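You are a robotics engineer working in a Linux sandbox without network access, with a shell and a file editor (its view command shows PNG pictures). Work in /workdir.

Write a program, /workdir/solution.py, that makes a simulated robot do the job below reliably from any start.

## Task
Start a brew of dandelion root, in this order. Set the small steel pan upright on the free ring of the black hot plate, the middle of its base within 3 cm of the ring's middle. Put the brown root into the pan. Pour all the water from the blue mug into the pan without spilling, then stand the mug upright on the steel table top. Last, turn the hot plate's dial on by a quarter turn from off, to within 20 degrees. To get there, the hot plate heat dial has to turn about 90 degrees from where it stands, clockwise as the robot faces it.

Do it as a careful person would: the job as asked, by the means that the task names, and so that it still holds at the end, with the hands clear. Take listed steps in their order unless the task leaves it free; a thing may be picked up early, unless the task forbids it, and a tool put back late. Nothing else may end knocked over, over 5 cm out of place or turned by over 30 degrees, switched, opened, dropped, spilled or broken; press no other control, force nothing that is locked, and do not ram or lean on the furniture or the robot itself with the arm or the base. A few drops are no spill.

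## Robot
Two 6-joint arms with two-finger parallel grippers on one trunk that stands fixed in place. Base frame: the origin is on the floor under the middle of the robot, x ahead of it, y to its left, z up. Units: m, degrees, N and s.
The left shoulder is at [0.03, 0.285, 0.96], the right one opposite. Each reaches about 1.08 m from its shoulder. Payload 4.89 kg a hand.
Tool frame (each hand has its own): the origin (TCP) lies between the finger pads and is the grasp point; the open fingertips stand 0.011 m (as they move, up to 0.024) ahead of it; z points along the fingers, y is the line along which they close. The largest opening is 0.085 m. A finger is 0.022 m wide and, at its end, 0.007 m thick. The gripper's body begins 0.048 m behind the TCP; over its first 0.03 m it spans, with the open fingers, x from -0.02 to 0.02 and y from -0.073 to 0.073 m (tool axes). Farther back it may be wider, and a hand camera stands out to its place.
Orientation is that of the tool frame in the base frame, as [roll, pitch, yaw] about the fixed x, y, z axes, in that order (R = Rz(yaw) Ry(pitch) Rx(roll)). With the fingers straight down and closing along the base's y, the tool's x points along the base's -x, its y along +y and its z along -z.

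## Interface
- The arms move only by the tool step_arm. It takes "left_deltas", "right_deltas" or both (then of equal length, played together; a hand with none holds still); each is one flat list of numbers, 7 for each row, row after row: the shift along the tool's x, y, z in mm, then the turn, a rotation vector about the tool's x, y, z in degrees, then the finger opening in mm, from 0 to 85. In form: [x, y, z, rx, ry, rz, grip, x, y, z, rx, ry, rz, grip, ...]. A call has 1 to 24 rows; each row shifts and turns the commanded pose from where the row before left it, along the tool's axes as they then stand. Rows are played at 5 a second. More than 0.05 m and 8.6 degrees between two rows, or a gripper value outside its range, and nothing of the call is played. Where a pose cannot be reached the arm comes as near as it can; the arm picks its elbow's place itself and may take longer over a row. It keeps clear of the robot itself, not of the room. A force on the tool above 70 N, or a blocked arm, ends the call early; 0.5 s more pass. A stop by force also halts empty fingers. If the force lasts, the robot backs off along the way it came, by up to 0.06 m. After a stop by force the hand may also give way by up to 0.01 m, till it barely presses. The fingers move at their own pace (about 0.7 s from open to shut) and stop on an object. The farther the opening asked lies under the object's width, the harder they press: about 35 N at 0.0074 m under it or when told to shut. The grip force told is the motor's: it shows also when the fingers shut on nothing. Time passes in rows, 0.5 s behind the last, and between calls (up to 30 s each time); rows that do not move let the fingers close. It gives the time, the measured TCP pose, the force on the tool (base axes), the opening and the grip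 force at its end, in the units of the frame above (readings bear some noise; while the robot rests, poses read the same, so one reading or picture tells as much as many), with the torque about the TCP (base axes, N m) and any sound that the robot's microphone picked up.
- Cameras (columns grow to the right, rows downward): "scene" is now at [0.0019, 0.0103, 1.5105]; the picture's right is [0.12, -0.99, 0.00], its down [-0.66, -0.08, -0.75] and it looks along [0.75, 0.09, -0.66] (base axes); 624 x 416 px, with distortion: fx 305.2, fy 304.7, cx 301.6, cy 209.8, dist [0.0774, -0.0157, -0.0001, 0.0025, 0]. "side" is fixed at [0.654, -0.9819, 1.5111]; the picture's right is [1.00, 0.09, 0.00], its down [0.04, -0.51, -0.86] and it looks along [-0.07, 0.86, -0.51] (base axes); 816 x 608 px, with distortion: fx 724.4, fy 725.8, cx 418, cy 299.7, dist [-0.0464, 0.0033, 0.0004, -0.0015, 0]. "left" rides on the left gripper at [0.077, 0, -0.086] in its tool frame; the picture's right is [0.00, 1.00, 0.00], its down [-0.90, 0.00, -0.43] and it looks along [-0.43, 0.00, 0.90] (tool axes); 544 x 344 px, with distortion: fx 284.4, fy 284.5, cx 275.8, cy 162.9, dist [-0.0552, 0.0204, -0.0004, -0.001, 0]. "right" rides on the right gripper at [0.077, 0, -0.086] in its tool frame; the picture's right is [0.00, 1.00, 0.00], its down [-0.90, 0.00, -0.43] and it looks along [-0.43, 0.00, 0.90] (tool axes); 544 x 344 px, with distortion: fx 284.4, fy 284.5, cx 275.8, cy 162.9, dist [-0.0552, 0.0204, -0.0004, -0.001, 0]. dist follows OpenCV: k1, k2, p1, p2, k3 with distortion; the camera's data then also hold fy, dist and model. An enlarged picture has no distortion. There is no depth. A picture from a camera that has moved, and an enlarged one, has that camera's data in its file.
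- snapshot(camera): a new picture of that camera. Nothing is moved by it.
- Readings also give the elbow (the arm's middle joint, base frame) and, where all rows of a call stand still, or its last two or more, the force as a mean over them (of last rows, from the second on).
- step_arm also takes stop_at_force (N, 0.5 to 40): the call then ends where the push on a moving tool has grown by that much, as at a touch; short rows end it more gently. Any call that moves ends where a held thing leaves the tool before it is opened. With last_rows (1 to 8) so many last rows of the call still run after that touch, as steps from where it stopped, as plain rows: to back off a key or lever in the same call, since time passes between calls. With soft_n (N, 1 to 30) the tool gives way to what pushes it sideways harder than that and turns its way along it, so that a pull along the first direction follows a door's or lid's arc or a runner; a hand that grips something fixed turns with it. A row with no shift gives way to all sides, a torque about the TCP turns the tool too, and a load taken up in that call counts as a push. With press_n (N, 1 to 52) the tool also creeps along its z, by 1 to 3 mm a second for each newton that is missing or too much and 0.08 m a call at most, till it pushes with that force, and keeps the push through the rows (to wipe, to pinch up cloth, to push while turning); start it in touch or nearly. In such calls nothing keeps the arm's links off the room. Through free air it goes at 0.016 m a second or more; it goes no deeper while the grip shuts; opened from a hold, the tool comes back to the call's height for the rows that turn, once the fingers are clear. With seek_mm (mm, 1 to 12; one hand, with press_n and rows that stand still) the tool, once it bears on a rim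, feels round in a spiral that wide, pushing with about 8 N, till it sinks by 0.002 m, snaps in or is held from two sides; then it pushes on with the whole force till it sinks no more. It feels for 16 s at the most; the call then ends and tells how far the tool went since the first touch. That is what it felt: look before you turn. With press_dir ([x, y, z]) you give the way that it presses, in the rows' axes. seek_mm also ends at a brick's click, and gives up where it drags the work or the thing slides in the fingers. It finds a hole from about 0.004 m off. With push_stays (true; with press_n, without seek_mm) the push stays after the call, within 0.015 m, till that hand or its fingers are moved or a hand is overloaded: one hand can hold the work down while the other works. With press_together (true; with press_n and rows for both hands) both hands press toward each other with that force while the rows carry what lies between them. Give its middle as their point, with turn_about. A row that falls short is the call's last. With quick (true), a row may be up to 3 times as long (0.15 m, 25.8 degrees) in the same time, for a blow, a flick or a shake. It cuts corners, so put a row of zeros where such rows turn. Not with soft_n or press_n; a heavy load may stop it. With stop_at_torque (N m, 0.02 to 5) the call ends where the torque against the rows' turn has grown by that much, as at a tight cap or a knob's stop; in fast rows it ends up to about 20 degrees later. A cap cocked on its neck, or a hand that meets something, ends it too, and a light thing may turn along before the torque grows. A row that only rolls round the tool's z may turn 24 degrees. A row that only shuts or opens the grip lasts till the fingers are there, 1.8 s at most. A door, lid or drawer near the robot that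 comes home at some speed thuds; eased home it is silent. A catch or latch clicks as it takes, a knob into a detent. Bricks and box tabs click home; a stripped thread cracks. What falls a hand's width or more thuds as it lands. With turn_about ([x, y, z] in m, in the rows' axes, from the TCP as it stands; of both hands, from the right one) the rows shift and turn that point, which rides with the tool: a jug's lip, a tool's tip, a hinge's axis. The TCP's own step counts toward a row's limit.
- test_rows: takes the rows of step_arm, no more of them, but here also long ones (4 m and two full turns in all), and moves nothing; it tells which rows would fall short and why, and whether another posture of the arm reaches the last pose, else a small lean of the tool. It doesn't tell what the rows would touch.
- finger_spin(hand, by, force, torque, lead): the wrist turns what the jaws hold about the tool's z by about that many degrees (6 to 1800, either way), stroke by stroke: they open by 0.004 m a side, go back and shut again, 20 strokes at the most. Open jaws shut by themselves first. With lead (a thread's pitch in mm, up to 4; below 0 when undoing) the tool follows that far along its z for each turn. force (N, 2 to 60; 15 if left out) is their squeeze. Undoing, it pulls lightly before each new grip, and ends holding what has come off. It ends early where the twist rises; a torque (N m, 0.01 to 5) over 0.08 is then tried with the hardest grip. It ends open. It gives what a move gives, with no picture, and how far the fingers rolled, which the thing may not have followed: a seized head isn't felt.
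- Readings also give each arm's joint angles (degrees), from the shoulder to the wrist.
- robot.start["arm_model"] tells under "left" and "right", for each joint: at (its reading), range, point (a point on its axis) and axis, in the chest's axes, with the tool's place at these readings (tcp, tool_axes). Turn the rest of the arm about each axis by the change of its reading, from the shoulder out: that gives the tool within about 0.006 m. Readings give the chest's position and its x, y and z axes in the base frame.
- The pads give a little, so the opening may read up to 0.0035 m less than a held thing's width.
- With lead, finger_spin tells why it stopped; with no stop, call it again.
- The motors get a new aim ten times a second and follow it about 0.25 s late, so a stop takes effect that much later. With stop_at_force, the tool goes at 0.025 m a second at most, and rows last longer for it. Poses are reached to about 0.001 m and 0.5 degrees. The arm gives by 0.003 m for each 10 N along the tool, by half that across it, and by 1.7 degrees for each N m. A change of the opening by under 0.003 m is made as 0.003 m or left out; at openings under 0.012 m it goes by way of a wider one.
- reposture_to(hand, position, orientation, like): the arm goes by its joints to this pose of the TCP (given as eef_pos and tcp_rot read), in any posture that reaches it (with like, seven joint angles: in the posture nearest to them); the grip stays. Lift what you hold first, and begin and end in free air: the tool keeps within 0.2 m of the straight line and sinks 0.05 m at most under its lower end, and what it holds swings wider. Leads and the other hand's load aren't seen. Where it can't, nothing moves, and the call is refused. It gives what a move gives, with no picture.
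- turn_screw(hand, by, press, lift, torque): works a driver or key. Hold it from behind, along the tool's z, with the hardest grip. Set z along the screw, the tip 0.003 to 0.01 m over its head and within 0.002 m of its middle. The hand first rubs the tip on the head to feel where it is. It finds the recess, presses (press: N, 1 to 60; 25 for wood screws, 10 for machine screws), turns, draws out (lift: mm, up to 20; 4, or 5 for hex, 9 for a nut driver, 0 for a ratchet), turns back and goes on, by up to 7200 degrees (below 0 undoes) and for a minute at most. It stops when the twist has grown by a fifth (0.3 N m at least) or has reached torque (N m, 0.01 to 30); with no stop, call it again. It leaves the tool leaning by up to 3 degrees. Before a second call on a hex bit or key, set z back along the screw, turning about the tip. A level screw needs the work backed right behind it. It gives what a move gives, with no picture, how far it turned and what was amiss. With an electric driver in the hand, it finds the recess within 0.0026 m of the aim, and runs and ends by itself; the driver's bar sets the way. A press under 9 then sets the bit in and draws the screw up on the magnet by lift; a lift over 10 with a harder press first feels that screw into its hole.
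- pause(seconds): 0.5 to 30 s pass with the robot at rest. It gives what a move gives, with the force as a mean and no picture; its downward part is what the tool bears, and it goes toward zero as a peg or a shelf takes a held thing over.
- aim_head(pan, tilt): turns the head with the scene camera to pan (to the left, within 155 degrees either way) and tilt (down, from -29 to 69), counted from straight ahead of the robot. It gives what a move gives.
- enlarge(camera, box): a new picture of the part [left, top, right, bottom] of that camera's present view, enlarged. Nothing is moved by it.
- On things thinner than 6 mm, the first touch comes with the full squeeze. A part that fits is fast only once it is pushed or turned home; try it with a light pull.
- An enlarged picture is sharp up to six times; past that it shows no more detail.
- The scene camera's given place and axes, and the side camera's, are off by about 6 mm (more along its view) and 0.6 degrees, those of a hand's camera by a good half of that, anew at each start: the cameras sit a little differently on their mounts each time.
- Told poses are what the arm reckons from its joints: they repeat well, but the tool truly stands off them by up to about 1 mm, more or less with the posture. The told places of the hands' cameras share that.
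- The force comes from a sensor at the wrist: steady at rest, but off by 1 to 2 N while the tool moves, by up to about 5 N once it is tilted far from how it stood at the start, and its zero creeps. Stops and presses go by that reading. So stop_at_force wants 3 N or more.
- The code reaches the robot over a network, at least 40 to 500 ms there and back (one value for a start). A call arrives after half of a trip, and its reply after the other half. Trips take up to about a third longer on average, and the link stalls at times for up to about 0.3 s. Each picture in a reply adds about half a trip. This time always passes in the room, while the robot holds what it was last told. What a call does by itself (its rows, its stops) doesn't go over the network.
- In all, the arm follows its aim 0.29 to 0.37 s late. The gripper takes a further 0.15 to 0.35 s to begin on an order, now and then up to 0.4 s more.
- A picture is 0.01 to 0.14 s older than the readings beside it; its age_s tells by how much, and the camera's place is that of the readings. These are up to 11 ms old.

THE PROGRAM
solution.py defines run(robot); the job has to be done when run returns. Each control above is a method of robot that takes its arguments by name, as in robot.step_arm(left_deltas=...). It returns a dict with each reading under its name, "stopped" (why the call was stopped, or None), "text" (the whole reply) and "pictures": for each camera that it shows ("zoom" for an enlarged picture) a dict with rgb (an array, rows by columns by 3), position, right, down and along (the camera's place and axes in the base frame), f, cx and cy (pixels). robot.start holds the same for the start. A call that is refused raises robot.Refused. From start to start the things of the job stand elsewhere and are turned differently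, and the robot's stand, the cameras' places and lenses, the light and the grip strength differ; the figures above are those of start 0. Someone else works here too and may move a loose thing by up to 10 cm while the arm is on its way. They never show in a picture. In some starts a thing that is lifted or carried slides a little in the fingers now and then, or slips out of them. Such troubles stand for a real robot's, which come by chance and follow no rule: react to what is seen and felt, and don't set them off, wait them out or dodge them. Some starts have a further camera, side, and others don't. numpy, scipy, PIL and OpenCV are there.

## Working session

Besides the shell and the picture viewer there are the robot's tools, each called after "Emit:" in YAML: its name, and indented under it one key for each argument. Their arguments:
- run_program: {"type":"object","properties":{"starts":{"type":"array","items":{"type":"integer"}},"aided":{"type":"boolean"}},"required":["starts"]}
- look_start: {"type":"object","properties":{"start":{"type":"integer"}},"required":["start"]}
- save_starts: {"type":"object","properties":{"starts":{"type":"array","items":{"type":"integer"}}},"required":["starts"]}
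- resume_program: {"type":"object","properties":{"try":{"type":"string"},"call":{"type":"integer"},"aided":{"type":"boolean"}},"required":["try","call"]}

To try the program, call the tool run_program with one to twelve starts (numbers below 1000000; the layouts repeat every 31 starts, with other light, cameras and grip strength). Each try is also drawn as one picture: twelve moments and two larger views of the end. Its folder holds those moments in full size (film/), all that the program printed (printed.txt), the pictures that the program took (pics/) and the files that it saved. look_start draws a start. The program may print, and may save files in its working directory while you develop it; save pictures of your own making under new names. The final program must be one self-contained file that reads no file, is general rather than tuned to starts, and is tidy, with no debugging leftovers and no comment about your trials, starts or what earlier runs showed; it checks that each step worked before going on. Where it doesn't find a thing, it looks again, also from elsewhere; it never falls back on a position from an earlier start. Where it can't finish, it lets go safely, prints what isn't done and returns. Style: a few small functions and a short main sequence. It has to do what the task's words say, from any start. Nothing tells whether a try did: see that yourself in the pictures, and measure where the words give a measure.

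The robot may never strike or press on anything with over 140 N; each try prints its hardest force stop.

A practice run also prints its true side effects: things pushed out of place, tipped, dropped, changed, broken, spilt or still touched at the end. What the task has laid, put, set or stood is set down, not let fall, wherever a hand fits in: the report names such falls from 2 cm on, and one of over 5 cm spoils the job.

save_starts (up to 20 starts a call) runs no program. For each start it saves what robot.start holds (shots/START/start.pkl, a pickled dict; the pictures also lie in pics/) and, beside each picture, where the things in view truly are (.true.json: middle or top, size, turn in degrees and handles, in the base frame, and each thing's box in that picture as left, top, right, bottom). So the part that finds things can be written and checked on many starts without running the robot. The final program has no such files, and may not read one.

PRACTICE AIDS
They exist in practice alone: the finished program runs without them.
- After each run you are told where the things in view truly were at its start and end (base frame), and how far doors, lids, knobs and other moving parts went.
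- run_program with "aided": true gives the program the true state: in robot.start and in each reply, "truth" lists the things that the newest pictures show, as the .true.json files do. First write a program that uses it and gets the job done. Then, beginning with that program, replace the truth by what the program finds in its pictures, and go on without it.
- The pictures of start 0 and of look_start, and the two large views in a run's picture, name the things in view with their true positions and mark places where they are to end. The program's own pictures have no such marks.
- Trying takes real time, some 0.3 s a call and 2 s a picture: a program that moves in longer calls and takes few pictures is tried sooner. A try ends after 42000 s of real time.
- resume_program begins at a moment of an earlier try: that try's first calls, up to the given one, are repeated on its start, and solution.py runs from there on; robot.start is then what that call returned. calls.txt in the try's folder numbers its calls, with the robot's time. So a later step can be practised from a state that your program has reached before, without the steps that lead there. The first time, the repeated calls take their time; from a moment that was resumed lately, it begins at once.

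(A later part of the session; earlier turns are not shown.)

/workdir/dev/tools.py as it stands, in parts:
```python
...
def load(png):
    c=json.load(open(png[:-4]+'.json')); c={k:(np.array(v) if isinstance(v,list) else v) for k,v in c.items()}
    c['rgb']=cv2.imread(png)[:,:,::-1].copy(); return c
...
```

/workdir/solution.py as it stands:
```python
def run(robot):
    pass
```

Emit:
resume_program:
  try: "136_start212"
  call: 55

```text
start 212: the program ran to its end; ended at 116 s after 0 calls; force stops 0; side effects: root is still touched; picture: runs/142_start212/film.png
truly, at the start (base frame, m): milk pan middle [0.868, 0.039, 0.949], turned 180.0 degrees; hot plate top [0.815, -0.2, 0.965], turned -90.0 degrees; dandelion root middle [0.582, -0.184, 0.908], turned -74.0 degrees; enamel mug middle [0.642, 0.174, 0.94], turned 109.0 degrees; cooking table top top [0.824, 0.15, 0.9], turned -90.0 degrees; hot plate heat dial middle [0.619, -0.28, 0.937], turned to 210.0 degrees (shut 210.0, open 0.0); mini oven temperature dial middle [0.683, 0.268, 1.092], turned to -0.0 degrees (shut 0.0, open 270.0); mini oven timer dial middle [0.683, 0.268, 0.994], turned to -0.0 degrees (shut 0.0, open 270.0); hot plate middle [0.795, -0.2, 0.932], turned -90.0 degrees
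truly, at the end (base frame, m): milk pan middle [0.771, -0.204, 1.014], turned -122.0 degrees; hot plate top [0.815, -0.2, 0.965], turned -90.0 degrees; dandelion root middle [0.565, -0.189, 0.938], turned -78.0 degrees; pan top [0.814, -0.143, 0.97], turned -122.0 degrees; enamel mug middle [0.642, 0.174, 0.94], turned 109.0 degrees; cooking table top top [0.824, 0.15, 0.9], turned -90.0 degrees; hot plate heat dial middle [0.619, -0.28, 0.937], turned to 210.0 degrees (shut 210.0, open 0.0); hot plate middle [0.795, -0.2, 0.932], turned -90.0 degrees
truly, parts that move: hot plate heat dial turns from 210 (shut) to 0 (open) degrees: 210 at the start, 210 to 210 on the way, 210 at the end; mini oven temperature dial turns from 0 (shut) to 270 (open) degrees: -0 at the start, -0 to -0 on the way, -0 at the end; mini oven timer dial turns from 0 (shut) to 270 (open) degrees: -0 at the start, -0 to -0 on the way, -0 at the end; mini oven door turns from 0 (shut) to 88 (open) degrees: -0 at the start, -0 to -0 on the way, -0 at the end
```

Emit:
resume_program:
  try: "136_start212"
  call: 37

```text
start 212: the program ran to its end; ended at 86 s after 0 calls; force stops 0; side effects: none; picture: runs/143_start212/film.png
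truly, at the start (base frame, m): milk pan middle [0.868, 0.039, 0.949], turned 180.0 degrees; hot plate top [0.815, -0.2, 0.965], turned -90.0 degrees; dandelion root middle [0.582, -0.184, 0.908], turned -74.0 degrees; enamel mug middle [0.642, 0.174, 0.94], turned 109.0 degrees; cooking table top top [0.824, 0.15, 0.9], turned -90.0 degrees; hot plate heat dial middle [0.619, -0.28, 0.937], turned to 210.0 degrees (shut 210.0, open 0.0); mini oven temperature dial middle [0.683, 0.268, 1.092], turned to -0.0 degrees (shut 0.0, open 270.0); mini oven timer dial middle [0.683, 0.268, 0.994], turned to -0.0 degrees (shut 0.0, open 270.0); hot plate middle [0.795, -0.2, 0.932], turned -90.0 degrees
truly, at the end (base frame, m): milk pan middle [0.771, -0.204, 1.014], turned -122.0 degrees; hot plate top [0.815, -0.2, 0.965], turned -90.0 degrees; dandelion root middle [0.582, -0.184, 0.908], turned -74.0 degrees; pan top [0.814, -0.143, 0.97], turned -122.0 degrees; enamel mug middle [0.642, 0.174, 0.94], turned 109.0 degrees; cooking table top top [0.824, 0.15, 0.9], turned -90.0 degrees; hot plate heat dial middle [0.619, -0.28, 0.937], turned to 210.0 degrees (shut 210.0, open 0.0); hot plate middle [0.795, -0.2, 0.932], turned -90.0 degrees
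truly, parts that move: hot plate heat dial turns from 210 (shut) to 0 (open) degrees: 210 at the start, 210 to 210 on the way, 210 at the end; mini oven temperature dial turns from 0 (shut) to 270 (open) degrees: -0 at the start, -0 to -0 on the way, -0 at the end; mini oven timer dial turns from 0 (shut) to 270 (open) degrees: -0 at the start, -0 to -0 on the way, -0 at the end; mini oven door turns from 0 (shut) to 88 (open) degrees: -0 at the start, -0 to -0 on the way, -0 at the end
```

Emit:
resume_program:
  try: "136_start212"
  call: 34

```text
start 212: the program ran to its end; ended at 74 s after 0 calls; force stops 0; side effects: none; picture: runs/144_start212/film.png
truly, at the start (base frame, m): milk pan middle [0.868, 0.039, 0.949], turned 180.0 degrees; hot plate top [0.815, -0.2, 0.965], turned -90.0 degrees; dandelion root middle [0.582, -0.184, 0.908], turned -74.0 degrees; enamel mug middle [0.642, 0.174, 0.94], turned 109.0 degrees; cooking table top top [0.824, 0.15, 0.9], turned -90.0 degrees; hot plate heat dial middle [0.619, -0.28, 0.937], turned to 210.0 degrees (shut 210.0, open 0.0); mini oven temperature dial middle [0.683, 0.268, 1.092], turned to -0.0 degrees (shut 0.0, open 270.0); mini oven timer dial middle [0.683, 0.268, 0.994], turned to -0.0 degrees (shut 0.0, open 270.0); hot plate middle [0.795, -0.2, 0.932], turned -90.0 degrees
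truly, at the end (base frame, m): milk pan middle [0.771, -0.204, 1.014], turned -122.0 degrees; hot plate top [0.815, -0.2, 0.965], turned -90.0 degrees; dandelion root middle [0.582, -0.184, 0.908], turned -74.0 degrees; pan top [0.814, -0.143, 0.97], turned -122.0 degrees; enamel mug middle [0.642, 0.174, 0.94], turned 109.0 degrees; cooking table top top [0.824, 0.15, 0.9], turned -90.0 degrees; hot plate heat dial middle [0.619, -0.28, 0.937], turned to 210.0 degrees (shut 210.0, open 0.0); hot plate middle [0.795, -0.2, 0.932], turned -90.0 degrees
truly, parts that move: hot plate heat dial turns from 210 (shut) to 0 (open) degrees: 210 at the start, 210 to 210 on the way, 210 at the end; mini oven temperature dial turns from 0 (shut) to 270 (open) degrees: -0 at the start, -0 to -0 on the way, -0 at the end; mini oven timer dial turns from 0 (shut) to 270 (open) degrees: -0 at the start, -0 to -0 on the way, -0 at the end; mini oven door turns from 0 (shut) to 88 (open) degrees: -0 at the start, -0 to -0 on the way, -0 at the end
```

```bash
cd /workdir && sed -n 27,38p runs/136_start212/calls.txt | tr '\n' ';'; python - <<'P'
import glob,cv2,numpy as np,os,json
P=sorted(p for p in glob.glob('runs/136_start212/pics/*.png') if not os.path.basename(p).startswith('000'))
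calls=[l.split() for l in open('runs/136_start212/calls.txt') if l.split()[3] in('snapshot','enlarge')]
ims=[]
for p,c in zip(P,calls):
    if int(c[0]) in (30,32,34,37):
        im=cv2.resize(cv2.imread(p),(408,258)); cv2.putText(im,c[0],(4,20),0,0.7,(0,0,255),2); ims.append(im)
        j=json.load(open(p[:-3]+'json')); print(c[0],np.round(j['position'],3),np.round(j['along'],2))
cv2.imwrite('dev/m212.png',np.vstack([np.hstack(ims[:2]),np.hstack(ims[2:4])]))
P
```

```text
27 59.9 s step_arm;28 60.2 s snapshot;29 64.5 s step_arm;30 64.8 s snapshot;31 69.9 s step_arm;32 70.2 s snapshot;33 73.7 s step_arm;34 74.0 s snapshot;35 81.4 s step_arm;36 85.0 s step_arm;37 85.3 s snapshot;38 86.7 s step_arm;30 [0.591 0.176 1.276] [ 0.17 -0.04 -0.98]
32 [0.605 0.076 1.413] [ 0.16 -0.04 -0.99]
34 [ 0.633 -0.221  1.205] [-0.15  0.08 -0.99]
37 [ 0.524 -0.144  1.07 ] [ 0.35 -0.35 -0.87]
```

```bash
cd /workdir && for b in 112 121 134; do echo -n "$b: "; for d in runs/${b}_*; do grep "glance " $d/debug.txt | grep "\. glance" | head -1 | sed 's/.*glance None.*/None/; s/.*glance (np.float64(\(0....\).*/\1/' | tr '\n' ' '; done; echo; done; python - <<'P'
import pickle,cv2,numpy as np,glob
ims=[]
for d in sorted(glob.glob('/workdir/runs/134_*'))[:8]:
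    L=pickle.load(open(d+'/log.pkl','rb'))
    i=[k for k,p in enumerate(L) if 'glance' in p['where']][0]
    dec=lambda p:cv2.resize(cv2.imdecode(np.frombuffer(p['rgb'],'u1'),1)[...,::-1],(300,190))
    ims.append(np.hstack([dec(L[i]),dec(L[i+1])]))
cv2.imwrite('/workdir/dev/gl.png',np.vstack([np.hstack(ims[i:i+2]) for i in range(0,8,2)]))
P
```

```text
112: 0.007 0.006 0.024 0.003 0.014 0.013 0.017 0.013 0.011 0.021 None 
121: 0.008 0.024 0.031 None None 0.022 0.011 0.026 0.005 None 0.031 None 
134: 0.007 None 0.006 0.004 0.018 0.018 0.007 0.005 None 0.009 0.008 0.009 
```

View /workdir/dev/gl.png

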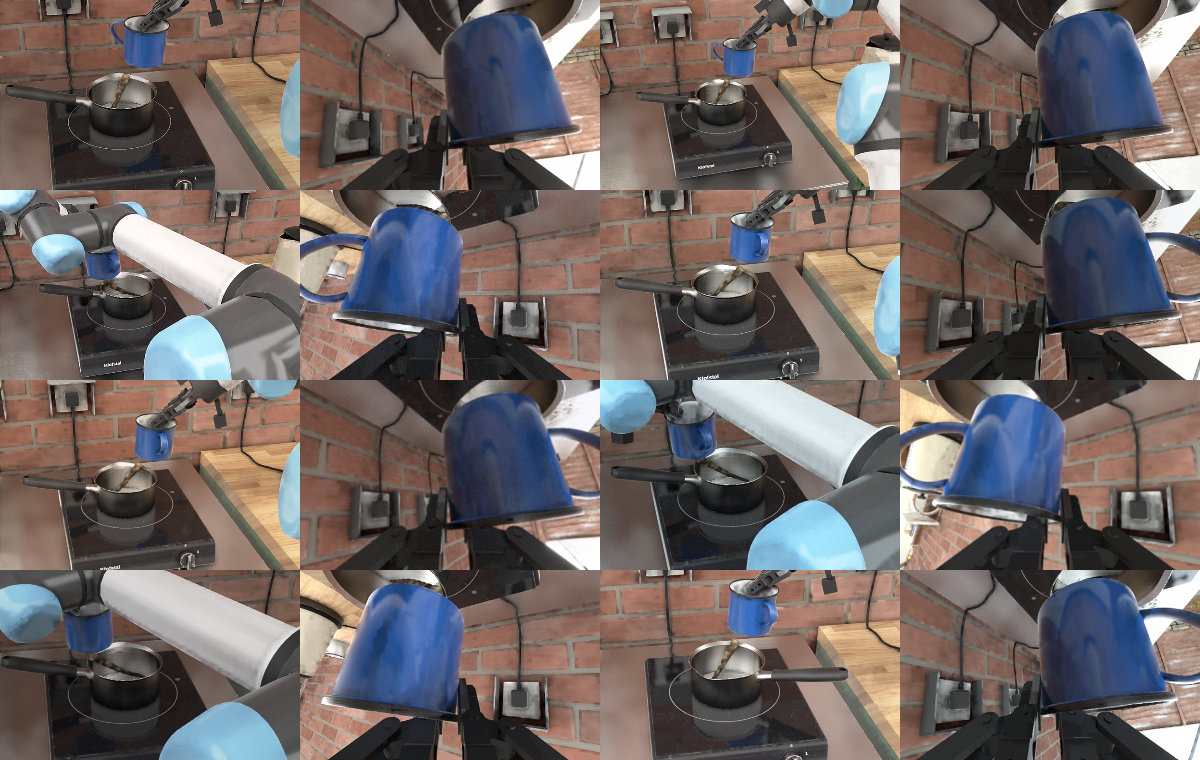

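```bash
cd /workdir; ls; ls dev; cat dev/final.sh; wc -l dev/p_*.py
```

```text
__pycache__
dev
pics
runs
shots
solution.py
start0
base.py
build.sh
dbg.sh
e_base.py
e_c2.py
e_c3.py
e_c4.py
e_conf.py
e_geo.py
e_grip.py
e_h2.py
e_h3.py
e_h4.py
e_h5.py
e_h6.py
e_h7.py
e_h8.py
e_held.py
e_hp.py
e_hp2.py
e_lip.py
e_lip2.py
e_mask.py
e_pan.py
e_pan2.py
e_plate.py
e_prof.py
e_puddle.py
e_rep.py
e_rest.py
e_rip.py
e_root.py
e_show.py
e_show2.py
e_show3.py
e_ves.py
final.sh
final_136.py
gl.png
k34.py
k48.py
lip.pkl
logs.py
m1.jpg
m2.jpg
m212.png
mk_look.py
mk_mugs.py
mk_spill.py
mont.py
mugs_135.png
old_core.py
old_job.py
old_job112.py
old_job121.py
old_plan.py
old_plan112.py
old_plan121.py
p_core.py
p_debug.py
p_hand0.py
p_job.py
p_plan.py
p_see.py
p_stub.py
t_clear.py
t_feas.py
t_ik.py
t_mock.py
t_moved.py
t_moved2.py
t_plan.py
t_pour.py
t_root.py
t_route.py
t_why.py
table.py
table2.py
tools.py
undef.py
v134
v136
x_carry.py
x_carry2.py
x_carry3.py
x_carry4.py
x_exact.py
x_g.sh
x_g2.sh
x_look.py
x_mk.py
x_mk2.py
x_mk3.py
x_pour.py
x_pre.py
x_pre2.py
x_pre3.py
x_prov.py
x_q.py
x_root.py
x_spill.py
x_spill2.py
x_v.sh
x_w.sh
x_y.sh
x_z.sh
xm.py
xq.sh
xs.sh
cd /workdir; cat dev/p_core.py dev/p_plan.py dev/p_see.py dev/p_job.py | grep -v 'NOTE(' > solution.py
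python -m py_compile solution.py; awk 'length>120{print FILENAME": "FNR": "length}' solution.py | wc -l; wc -l solution.py
  275 dev/p_core.py
   61 dev/p_debug.py
   42 dev/p_hand0.py
  462 dev/p_job.py
  207 dev/p_plan.py
  294 dev/p_see.py
   23 dev/p_stub.py
 1364 total
```

```bash
cd /workdir; cat dev/p_job.py
```

```text
# ---------------------------------------------------------------- the robot at the table


class Trouble(Exception):
    """A step can't go on as planned."""


def require(condition, otherwise):
    if not condition:
        raise Trouble(otherwise)


class Hand:
    def __init__(self, robot, side):
        self.robot, self.side, self.grip, self.trail = robot, side, 85.0, []
        self.read(robot.start)

    def read(self, reply):
        self.pose = shift(*reply[self.side + "_eef_pos"])
        self.pose[:3, :3] = Rotation.from_euler("xyz", reply[self.side + "_tcp_rot"], degrees=True).as_matrix()
        self.width, self.pressure = reply[self.side + "_grip_width"], reply[self.side + "_finger_force"]
        return reply["stopped"]

    def holds(self):
        return self.width > 0.002 and self.pressure > 4

    def nearest(self, poses):
        return int(np.argmin([stride(self.pose, pose) for pose in poses]))

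    def play(self, poses, **options):
        """Play these poses as rows; returns why that ended early, if it did."""
        for start in range(0, len(poses), 24):
            chunk, rows = poses[start:start + 24], []
            for a, b in zip([self.pose] + chunk, chunk):
                step = inv(a) @ b
                rows += [*step[:3, 3] * 1000, *Rotation.from_matrix(step[:3, :3]).as_rotvec(degrees=True), self.grip]
            stopped = self.read(self.robot.step_arm(**{self.side + "_deltas": list(map(float, rows))}, **options))
            self.trail += chunk[:1 + self.nearest(chunk)]
            if stopped or np.greater(gap(self.pose, chunk[-1]), (0.01, 4)).any():
                return stopped or "it fell short"
        return None

    def move(self, *path, grip=None, step=0.04, twist=7.0):
        self.grip = self.grip if grip is None else grip
        stopped = self.play(between([self.pose, *path], step, twist))
        require(not stopped, f"the arm was stopped: {stopped}")

    def feel(self, goal, force, step=0.005):
        """Go slowly toward the goal; True if that ends at a touch."""
        return bool(self.play(between([self.pose, goal], step), stop_at_force=force))

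    def retrace(self):
        """Go back along the trail, higher up if that is stopped, and down till what is held bears."""
        origin = self.trail[0]
        way = [pose for pose in self.trail[::-1] if gap(pose, origin)[0] > 0.035] + [lifted(origin, 0.03)]
        for rise in (0, 0.03, 0.06):
            way = way[1 + self.nearest(way):] or way[-1:]
            if not self.play(between([self.pose] + [lifted(pose, rise) for pose in way], 0.02, 4)):
                break
        self.feel(lifted(origin, -0.01), 4.5)

    def squeeze(self, grip, **options):
        self.grip = grip
        self.play([self.pose], **options)

    def view(self, box=None):
        if box:
            return View(self.robot.enlarge(camera=self.side, box=box)["pictures"]["zoom"])
        return View(self.robot.snapshot(camera=self.side)["pictures"][self.side], self.width)


class Bench:
    """The working hand, what it holds, and where things were last seen."""

    def __init__(self, robot):
        self.robot, self.hands = robot, {side: Hand(robot, side) for side in ("left", "right")}
        self.hand = self.idle = self.plate = self.held = self.hold = self.root_in_pan = None
        self.places, self.doubted, self.poured = {}, {}, False

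    def blocks(self, but=None):
        blocks = [block(np.eye(4), *spans) for spans in TRUNK] + [block(self.plate, *spans) for spans in FURNITURE]
        for vessel in (PAN, MUG):
            if vessel.name in self.places and vessel is not but:
                blocks += vessel_blocks(vessel, self.places[vessel.name])
        return blocks + arm_blocks(self.idle.side, self.idle.pose)

    def go(self, goal, load=NO_LOAD, **manner):
        score, path = route(self.hand.side, self.hand.pose, goal, self.blocks(but=self.held), load)
        require(score > 0, "there is no free way for the arm")
        self.hand.move(*path[1:], **manner)

    def views(self, spot, distance, facing=(0, 0, -1), count=2, box=None):
        """Views of a spot by the hand camera, each from another side."""
        poses = viewpoints(self.hand.side, self.hand.pose, spot, distance, self.blocks(), facing)
        while poses and count:
            score, path = route(self.hand.side, self.hand.pose, poses[0], self.blocks())
            poses = [pose for pose in poses if gap(pose, path[-1])[1] > (35 if score > 0.5 else 1)]
            if score > 0.5:
                count -= 1
                self.hand.move(*path[1:], grip=85)
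                yield self.hand.view(box)

    def head_view(self, pan, tilt, box):
        self.robot.aim_head(pan=pan, tilt=tilt)
        return View(self.robot.enlarge(camera="scene", box=box)["pictures"]["zoom"])

    def sweep(self):
        """Views of the surroundings: by the head, and by the hands where their arms are in its way."""
        for hand in self.hands.values():
            hand.move(parked(hand.side))
        for aside in (0, -35, 35):
            yield self.head_view(self.robot.start["head pan, tilt"][0] + aside, 38, [132, 90, 492, 330])
            for hand in self.hands.values():
                hand.move(parked(hand.side, aside))
                yield hand.view()

    def locate_plate(self):
        """Find the hot plate, choose the arm on its side, and take a closer look."""
        for view in self.sweep():
            self.plate = find_plate(view)
            if self.plate is not None:
                left, right = self.hands["left"], self.hands["right"]
                self.hand, self.idle = (left, right) if self.plate[1, 3] > 0 else (right, left)
                self.idle.move(parked(self.idle.side))
                for near in self.views(mapped(self.plate, (-0.03, 0, PLATE_Z)), 0.42):
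                    plate = find_plate(near)
                    if plate is not None:
                        self.plate = plate
                        return
                self.go(parked(self.hand.side))
        raise Trouble("I can't find the hot plate")

    def guesses(self, thing):
        """Where a thing may be: where it was last seen, then what shows in wide views of the table."""
        if thing.name in self.places:
            yield self.places[thing.name]
        for x, y in ((-0.12, 0.25), (-0.15, 0.0), (-0.15, 0.5)):
            for view in self.views(mapped(self.plate, (x, y, TABLE_Z)), 0.52):
                for other in (PAN, MUG, ROOT):
                    pose = find(view, other, self.plate) if other is thing or other.name not in self.places else None
                    if pose is not None:
                        self.places[other.name] = pose
                        if other is thing:
                            yield pose

    def locate(self, thing):
        for guess in self.guesses(thing):
            for view in self.views(mapped(guess, thing.middle), 0.3):
                pose = find(view, thing, self.plate, guess)
                if pose is not None:
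                    self.places[thing.name] = pose
                    return pose
        raise Trouble(f"I can't find the {thing.name}")

    def doubt(self, thing):
        """Have a thing looked for anew, unless that has been done already and it was found at the same place."""
        earlier, self.doubted[thing.name] = self.doubted.get(thing.name, np.eye(4)), self.places[thing.name]
        require(gap(earlier, self.places[thing.name])[0] < 0.02, f"the {thing.name} seems to have been moved")

    def confirm(self, thing):
        """See that a thing is still where it was, and tell its place, made more exact across the fingers."""
        place, across = self.places[thing.name], self.hand.pose[:3, 1] * (1, 1, 0)
        seen = refit(self.hand.view(), thing, place)
        if seen is not None:
            return shift(*across * (across @ (seen - place)[:3, 3])) @ place
        self.doubt(thing)
        return place

    def glance(self, vessel):
        """See by the head, unless the arm hides it, that a vessel hasn't been moved while the hand looked elsewhere."""
        place = self.places[vessel.name]
        x, y, z = place[:3, 3] - HEAD
        view = self.head_view(bearing((x, y)), bearing((np.hypot(x, y), -z)), [222, 140, 402, 260])
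        seen = find(view, vessel, self.plate)
        NOTE('glance', None if seen is None else gap(seen, place))
        if seen is not None and gap(seen, place)[0] > 0.04:
            self.doubt(vessel)

    def seize(self, vessel, plan, opening):
        """Come down on a vessel and shut the fingers on it; returns where it stands."""
        hand = self.hand
        self.go(lifted(self.places[vessel.name] @ plan.grasp, HOVER), grip=opening)
        place = self.confirm(vessel)
        grasp = place @ plan.grasp
        hand.move(lifted(grasp, HOVER - 0.01))
        require(not hand.feel(grasp, 3.5), f"the hand met something on its way down to the {vessel.name}")
        hand.squeeze(0)
        NOTE('pinched', hand.width, hand.pressure)
        require(hand.holds(), f"the fingers missed the {vessel.name}")
        return place

    def release(self, vessel, place, opening):
        self.hand.squeeze(opening)
        self.held, self.places[vessel.name] = None, place
        self.hand.move(lifted(self.hand.pose, HOVER), step=0.015)

    def pick_up(self, vessel, plan):
        place = self.seize(vessel, plan, vessel.opening)
        self.held, self.hold, self.hand.trail = vessel, plan.hold, [place @ plan.grasp]
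        self.hand.move(lifted(place @ plan.grasp, 0.01), lifted(place @ plan.hold, 0.03), step=0.008, twist=2)

    def check_mug(self):
        """See how the mug lies in the fingers by now; returns its tilt."""
        tool = self.hand.pose
        seen = find_held_mug(self.hand.view(), tool @ inv(self.hold), tool)
        require(seen is not None, "I can't see the mug in the fingers")
        NOTE('mug tilt', np.degrees(np.arccos(seen[2, 2])), 'slid %.3f %.0f' % gap(self.hold, inv(seen) @ tool), self.hand.width)
        self.hold = inv(seen) @ tool
        return np.degrees(np.arccos(seen[2, 2]))

    def carry(self, goal):
        self.go(goal, vessel_balls(self.held, self.hold), step=0.02, twist=4)

    def stand(self, place):
        """Carry the held vessel over this place, lower it till it bears there, and let go."""
        hand, vessel = self.hand, self.held
        self.carry(lifted(place @ self.hold, CARRY))
        if vessel is MUG:
            self.check_mug()
            hand.move(lifted(place @ self.hold, 0.03), step=0.015, twist=3)
        require(hand.feel(lifted(place @ self.hold, -0.015), 4.5), f"the {vessel.name} didn't come to stand")
        NOTE('stood at', (hand.pose - place @ self.hold)[:3, 3].round(4), hand.width)
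        self.release(vessel, place, vessel.opening)

    def pull_pan(self):
        """Slide the pan nearer by its handle."""
        plan = plan_pull(self.hand.side, self.places["pan"], self.plate, self.blocks(but=PAN))
        require(plan, "the pan is out of reach")
        self.seize(PAN, plan, 70)
        self.hand.move(*plan.path, step=0.01, twist=2)
        self.release(PAN, plan.path[-1] @ inv(plan.hold), 70)
        return self.locate(PAN)

    def move_vessel(self, vessel, places):
        pose, blocks = self.places[vessel.name], self.blocks(but=vessel)
        plan = plan_carry(self.hand.side, vessel, pose, places, blocks)
        if vessel is PAN and pose[2, 3] < TABLE_Z + 0.01 and (not plan or plan.score < 0.1):
            plan = plan_carry(self.hand.side, PAN, self.pull_pan(), places, blocks)
        require(plan, f"the {vessel.name} is out of reach")
        self.pick_up(vessel, plan)
        self.stand(plan.path[-1] @ inv(plan.hold))
        return self.locate(vessel)

    def let_go(self):
        """Put back what the hand still holds, the way it came, and lift the hand clear."""
        hand = self.hand
        if self.held and hand.holds():
            hand.retrace()
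        self.held = None
        hand.squeeze(hand.grip if hand.grip > 20 else min(1000 * hand.width + 22, 85))
        hand.play(between([hand.pose, lifted(hand.pose, HOVER)], 0.015))


# ---------------------------------------------------------------- the job


def set_pan(bench):
    def off_ring(pan):
        return gap(pan, bench.plate @ shift(z=PLATE_Z))[0]

    require(next(bench.guesses(MUG), None) is not None, "I can't find the mug, which the arm has to keep clear of")
    if off_ring(bench.locate(PAN)) > 0.017:
        require(off_ring(bench.move_vessel(PAN, ring_places(bench.plate))) < 0.017, "the pan stands off the ring")


def root_is_in_pan(bench, looks):
    for view in bench.views(mapped(bench.places["pan"], PAN.middle), 0.3, count=looks):
        pan = refit(view, PAN, bench.places["pan"])
        root = None if pan is None else find_root_in_pan(view, pan)
        if root is not None:
            bench.root_in_pan = inv(pan) @ root
            return True
    return False


def straddle_root(bench, grasp):
    """Bring the fingers down on both sides of the root, till they touch the table."""
    hand = bench.hand
    bench.go(bench.places["root"] @ grasp @ shift(z=-HOVER), grip=26)
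    grasp = bench.confirm(ROOT) @ grasp
    hand.move(grasp @ shift(z=-0.045))
    require(not hand.feel(lifted(grasp, 0.008), 3.5), "the hand met something on its way down to the root")
    hand.feel(lifted(grasp, -0.008), 3)
    NOTE('root touch', (hand.pose - grasp)[2, 3], 'tilt', np.degrees(np.arcsin(grasp[2, 1])))
    hand.move(lifted(hand.pose, 0.001))


def free_root(bench):
    """Find the root. Where it lies too close to something for an upright grasp, draw it out with slanting fingers."""
    hand, root = bench.hand, bench.locate(ROOT)
    if root_grasps(hand.side, root, bench.blocks()):
        return root
    grasp, drawn = plan_draw(hand.side, root, bench.plate, bench.blocks())
    require(grasp is not None, "the root is out of reach")
    straddle_root(bench, grasp)
    hand.squeeze(17)
    hand.move(drawn @ inv(root) @ hand.pose, step=0.007)
    hand.squeeze(26)
    hand.move(hand.pose @ shift(z=-HOVER), step=0.015)
    bench.places["root"] = drawn
    return bench.locate(ROOT)


def take_root(bench, grasp):
    hand = bench.hand
    straddle_root(bench, grasp)
    hand.squeeze(ROOT_GRIP)
    NOTE('root grip', hand.width, hand.pressure)
    require(hand.holds(), "the fingers missed the root")
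    bench.held, hand.trail = ROOT, [hand.pose]
    hand.move(lifted(hand.pose, 0.03), step=0.01)


def lay_root(bench, plan):
    hand, (above, laid) = bench.hand, plan.path
    bench.go(above, root_balls(plan.hold), step=0.03)
    bench.confirm(PAN)
    hand.move(lifted(laid, 0.03), step=0.015)
    hand.feel(lifted(laid, 0.003), 3, step=0.002)  # no lower, as a root snaps when its end is pressed
    NOTE('laid', (hand.pose - laid)[:3, 3].round(4), hand.width, hand.pressure)
    hand.squeeze(22)
    bench.held = None
    hand.move(above, step=0.015)


def pour_from(bench, mug):
    return plan_pour(bench.hand.side, mug, bench.places["pan"], bench.root_in_pan, bench.blocks(but=MUG))


def add_root(bench):
    set_pan(bench)
    if root_is_in_pan(bench, 1):
        return
    pour = pour_from(bench, bench.locate(MUG)) or pour_from(bench, table_places(bench.plate)[0])
    require(pour, "there is no room to pour into the pan")
    tipped_mug = pour.path[-1] @ inv(pour.hold)
    plan = plan_root(bench.hand.side, free_root(bench), bench.places["pan"], tipped_mug, bench.blocks(but=PAN))
    require(plan, "the root is out of reach")
    take_root(bench, plan.grasp)
    lay_root(bench, plan)
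    require(root_is_in_pan(bench, 3), "I can't see the root in the pan")


def take_mug(bench):
    """Bring the mug upright over the pan; where it stands too awkwardly for pouring, stand it elsewhere first."""
    plan = pour_from(bench, bench.locate(MUG))
    if not plan or plan.score < 0.3:
        plan = pour_from(bench, bench.move_vessel(MUG, table_places(bench.plate)))
    require(plan, "the mug is out of reach")
    NOTE('pour plan', plan.score)
    bench.pick_up(MUG, plan)
    bench.carry(plan.path[0])
    bench.glance(PAN)


def tip_mug(bench, path):
    """Tip the mug along this path, further if it has slid back in the fingers, and right it again."""
    hand, hold, trail, blocks = bench.hand, bench.hold, list(bench.hand.trail), bench.blocks(but=MUG)
    hand.move(*path[LEAD_IN], step=0.015, twist=3)
    for part, seconds in ((STROKE, 1), (REST, 2.5)):
        hand.move(*path[part])
        bench.robot.pause(seconds=seconds)
    bench.poured = bench.check_mug() >= EMPTY_TILT
    further, back = path[-1] @ inv(hold) @ bench.hold, [lifted(pose, 0.025) for pose in path[:0:-1]]
    if not bench.poured and ease(hand.side, [hand.pose, further], blocks) > 0:
        hand.move(further, step=0.008, twist=3)
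        bench.robot.pause(seconds=2.5)
        bench.poured = bench.check_mug() >= EMPTY_TILT
    hand.move(*back if ease(hand.side, back, blocks) > 0 else path[::-1], step=0.02)
    hand.trail = trail


def pour_water(bench):
    if bench.poured:
        return
    set_pan(bench)
    take_mug(bench)
    bench.check_mug()
    found = pours(bench.hand.side, bench.hold, bench.places["pan"], bench.root_in_pan, bench.blocks(but=MUG))
    found = best_pours(found, bench.hold, bench.hand.pose, 200)
    require(found and found[0][0] > 0.1, "the mug has slid too far in the fingers")
    path = found[0][1]
    NOTE('pour', found[0][0], gap(bench.hand.pose, path[0])[1], 'room', stream_room(path[-1] @ inv(bench.hold), bench.places['pan'] @ bench.root_in_pan))
    bench.carry(path[0])
    tip_mug(bench, path)
    require(bench.poured, "the mug didn't tip far enough")


def stand_mug(bench):
    if bench.held:
        hand = bench.hand
        bench.stand(plan_stand(hand.side, hand.pose, bench.hold, table_places(bench.plate), bench.blocks(but=MUG)))
    if bench.locate(MUG)[2, 3] > TABLE_Z + 0.01:
        bench.move_vessel(MUG, table_places(bench.plate))


def read_dial(bench):
    """The dial's frame, and how far it has been turned on."""
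    expected = bench.plate @ DIAL
    for view in bench.views(mapped(expected, (-0.015, 0, 0)), 0.22, expected[:3, 0], 3, [166, 93, 386, 233]):
        dial = find_dial(view, bench.plate)
        if dial is not None:
            moved = inv(expected) @ dial
            NOTE('dial', moved[:3, 3].round(4), np.degrees(np.arctan2(moved[2, 1], moved[1, 1])))
            return expected @ shift(*moved[:3, 3] * 0.6), np.degrees(np.arctan2(moved[2, 1], moved[1, 1]))
    raise Trouble("I can't see the dial")


def twist_dial(bench, dial, by):
    """Grip the dial and turn it in three strokes, letting the hand settle on its middle before each."""
    hand, angles = bench.hand, np.linspace(-by / 2, by / 2, 19)
    bench.go(dial_pose(dial, angles[0], 0.03, 0.06), grip=48)
    try:
        require(not hand.feel(dial_pose(dial, angles[0], 0.026), 3.5), "the hand met something on its way to the dial")
        require(hand.feel(dial_pose(dial, angles[0], 0.0), 3), "the fingers didn't reach the dial's foot")
        dial = dial @ shift(0.012 + mapped(inv(dial), (hand.pose @ shift(z=0.014))[:3, 3])[0])
        hand.move(dial_pose(dial, angles[0]))
        for start in (0, 6, 12):
            hand.squeeze(0, soft_n=3)
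            require(hand.width > 0.028, "the fingers missed the dial")
            NOTE('centred', (inv(dial_pose(dial, angles[start])) @ hand.pose)[:3, 3].round(4), gap(dial_pose(dial, angles[start]), hand.pose)[1], hand.width)
            dial = shift(*(hand.pose - dial_pose(dial, angles[start]))[:3, 3]) @ dial
            hand.move(*[dial_pose(dial, angle) for angle in angles[start + 1:start + 7]])
    finally:
        hand.squeeze(48)
        hand.play(between([hand.pose, hand.pose @ shift(z=-HOVER)], 0.015))


def turn_dial(bench):
    dial, angle = read_dial(bench)
    if abs(angle - 90) > 13:
        twist_dial(bench, dial, 90 if abs(angle) < 13 else 90 - angle)
        require(abs(read_dial(bench)[1] - 90) <= 13, "the dial doesn't stand at a quarter turn")


STEPS = [("set the pan on the ring", set_pan), ("put the root into the pan", add_root), ("pour the water", pour_water),
         ("stand the mug on the table", stand_mug), ("turn the dial", turn_dial)]


def attempt(step, bench, tries=5):
    for left in reversed(range(tries)):
        try:
            return step(bench)
        except (Trouble, bench.robot.Refused) as trouble:
            print(f"{trouble}." + (" I'll try again." if left else ""))
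            bench.let_go()
    raise Trouble("that went wrong too often")


def run(robot):
    bench, todo = Bench(robot), list(STEPS)
    try:
        bench.locate_plate()
        while todo:
            attempt(todo[0][1], bench)
            todo.pop(0)
        bench.go(parked(bench.hand.side))
    except (Trouble, robot.Refused) as trouble:
        print(f"Stopping, as {trouble}.")
    print("Not done: " + "; ".join(name for name, _ in todo) + "." if todo else "The brew is started.")
```

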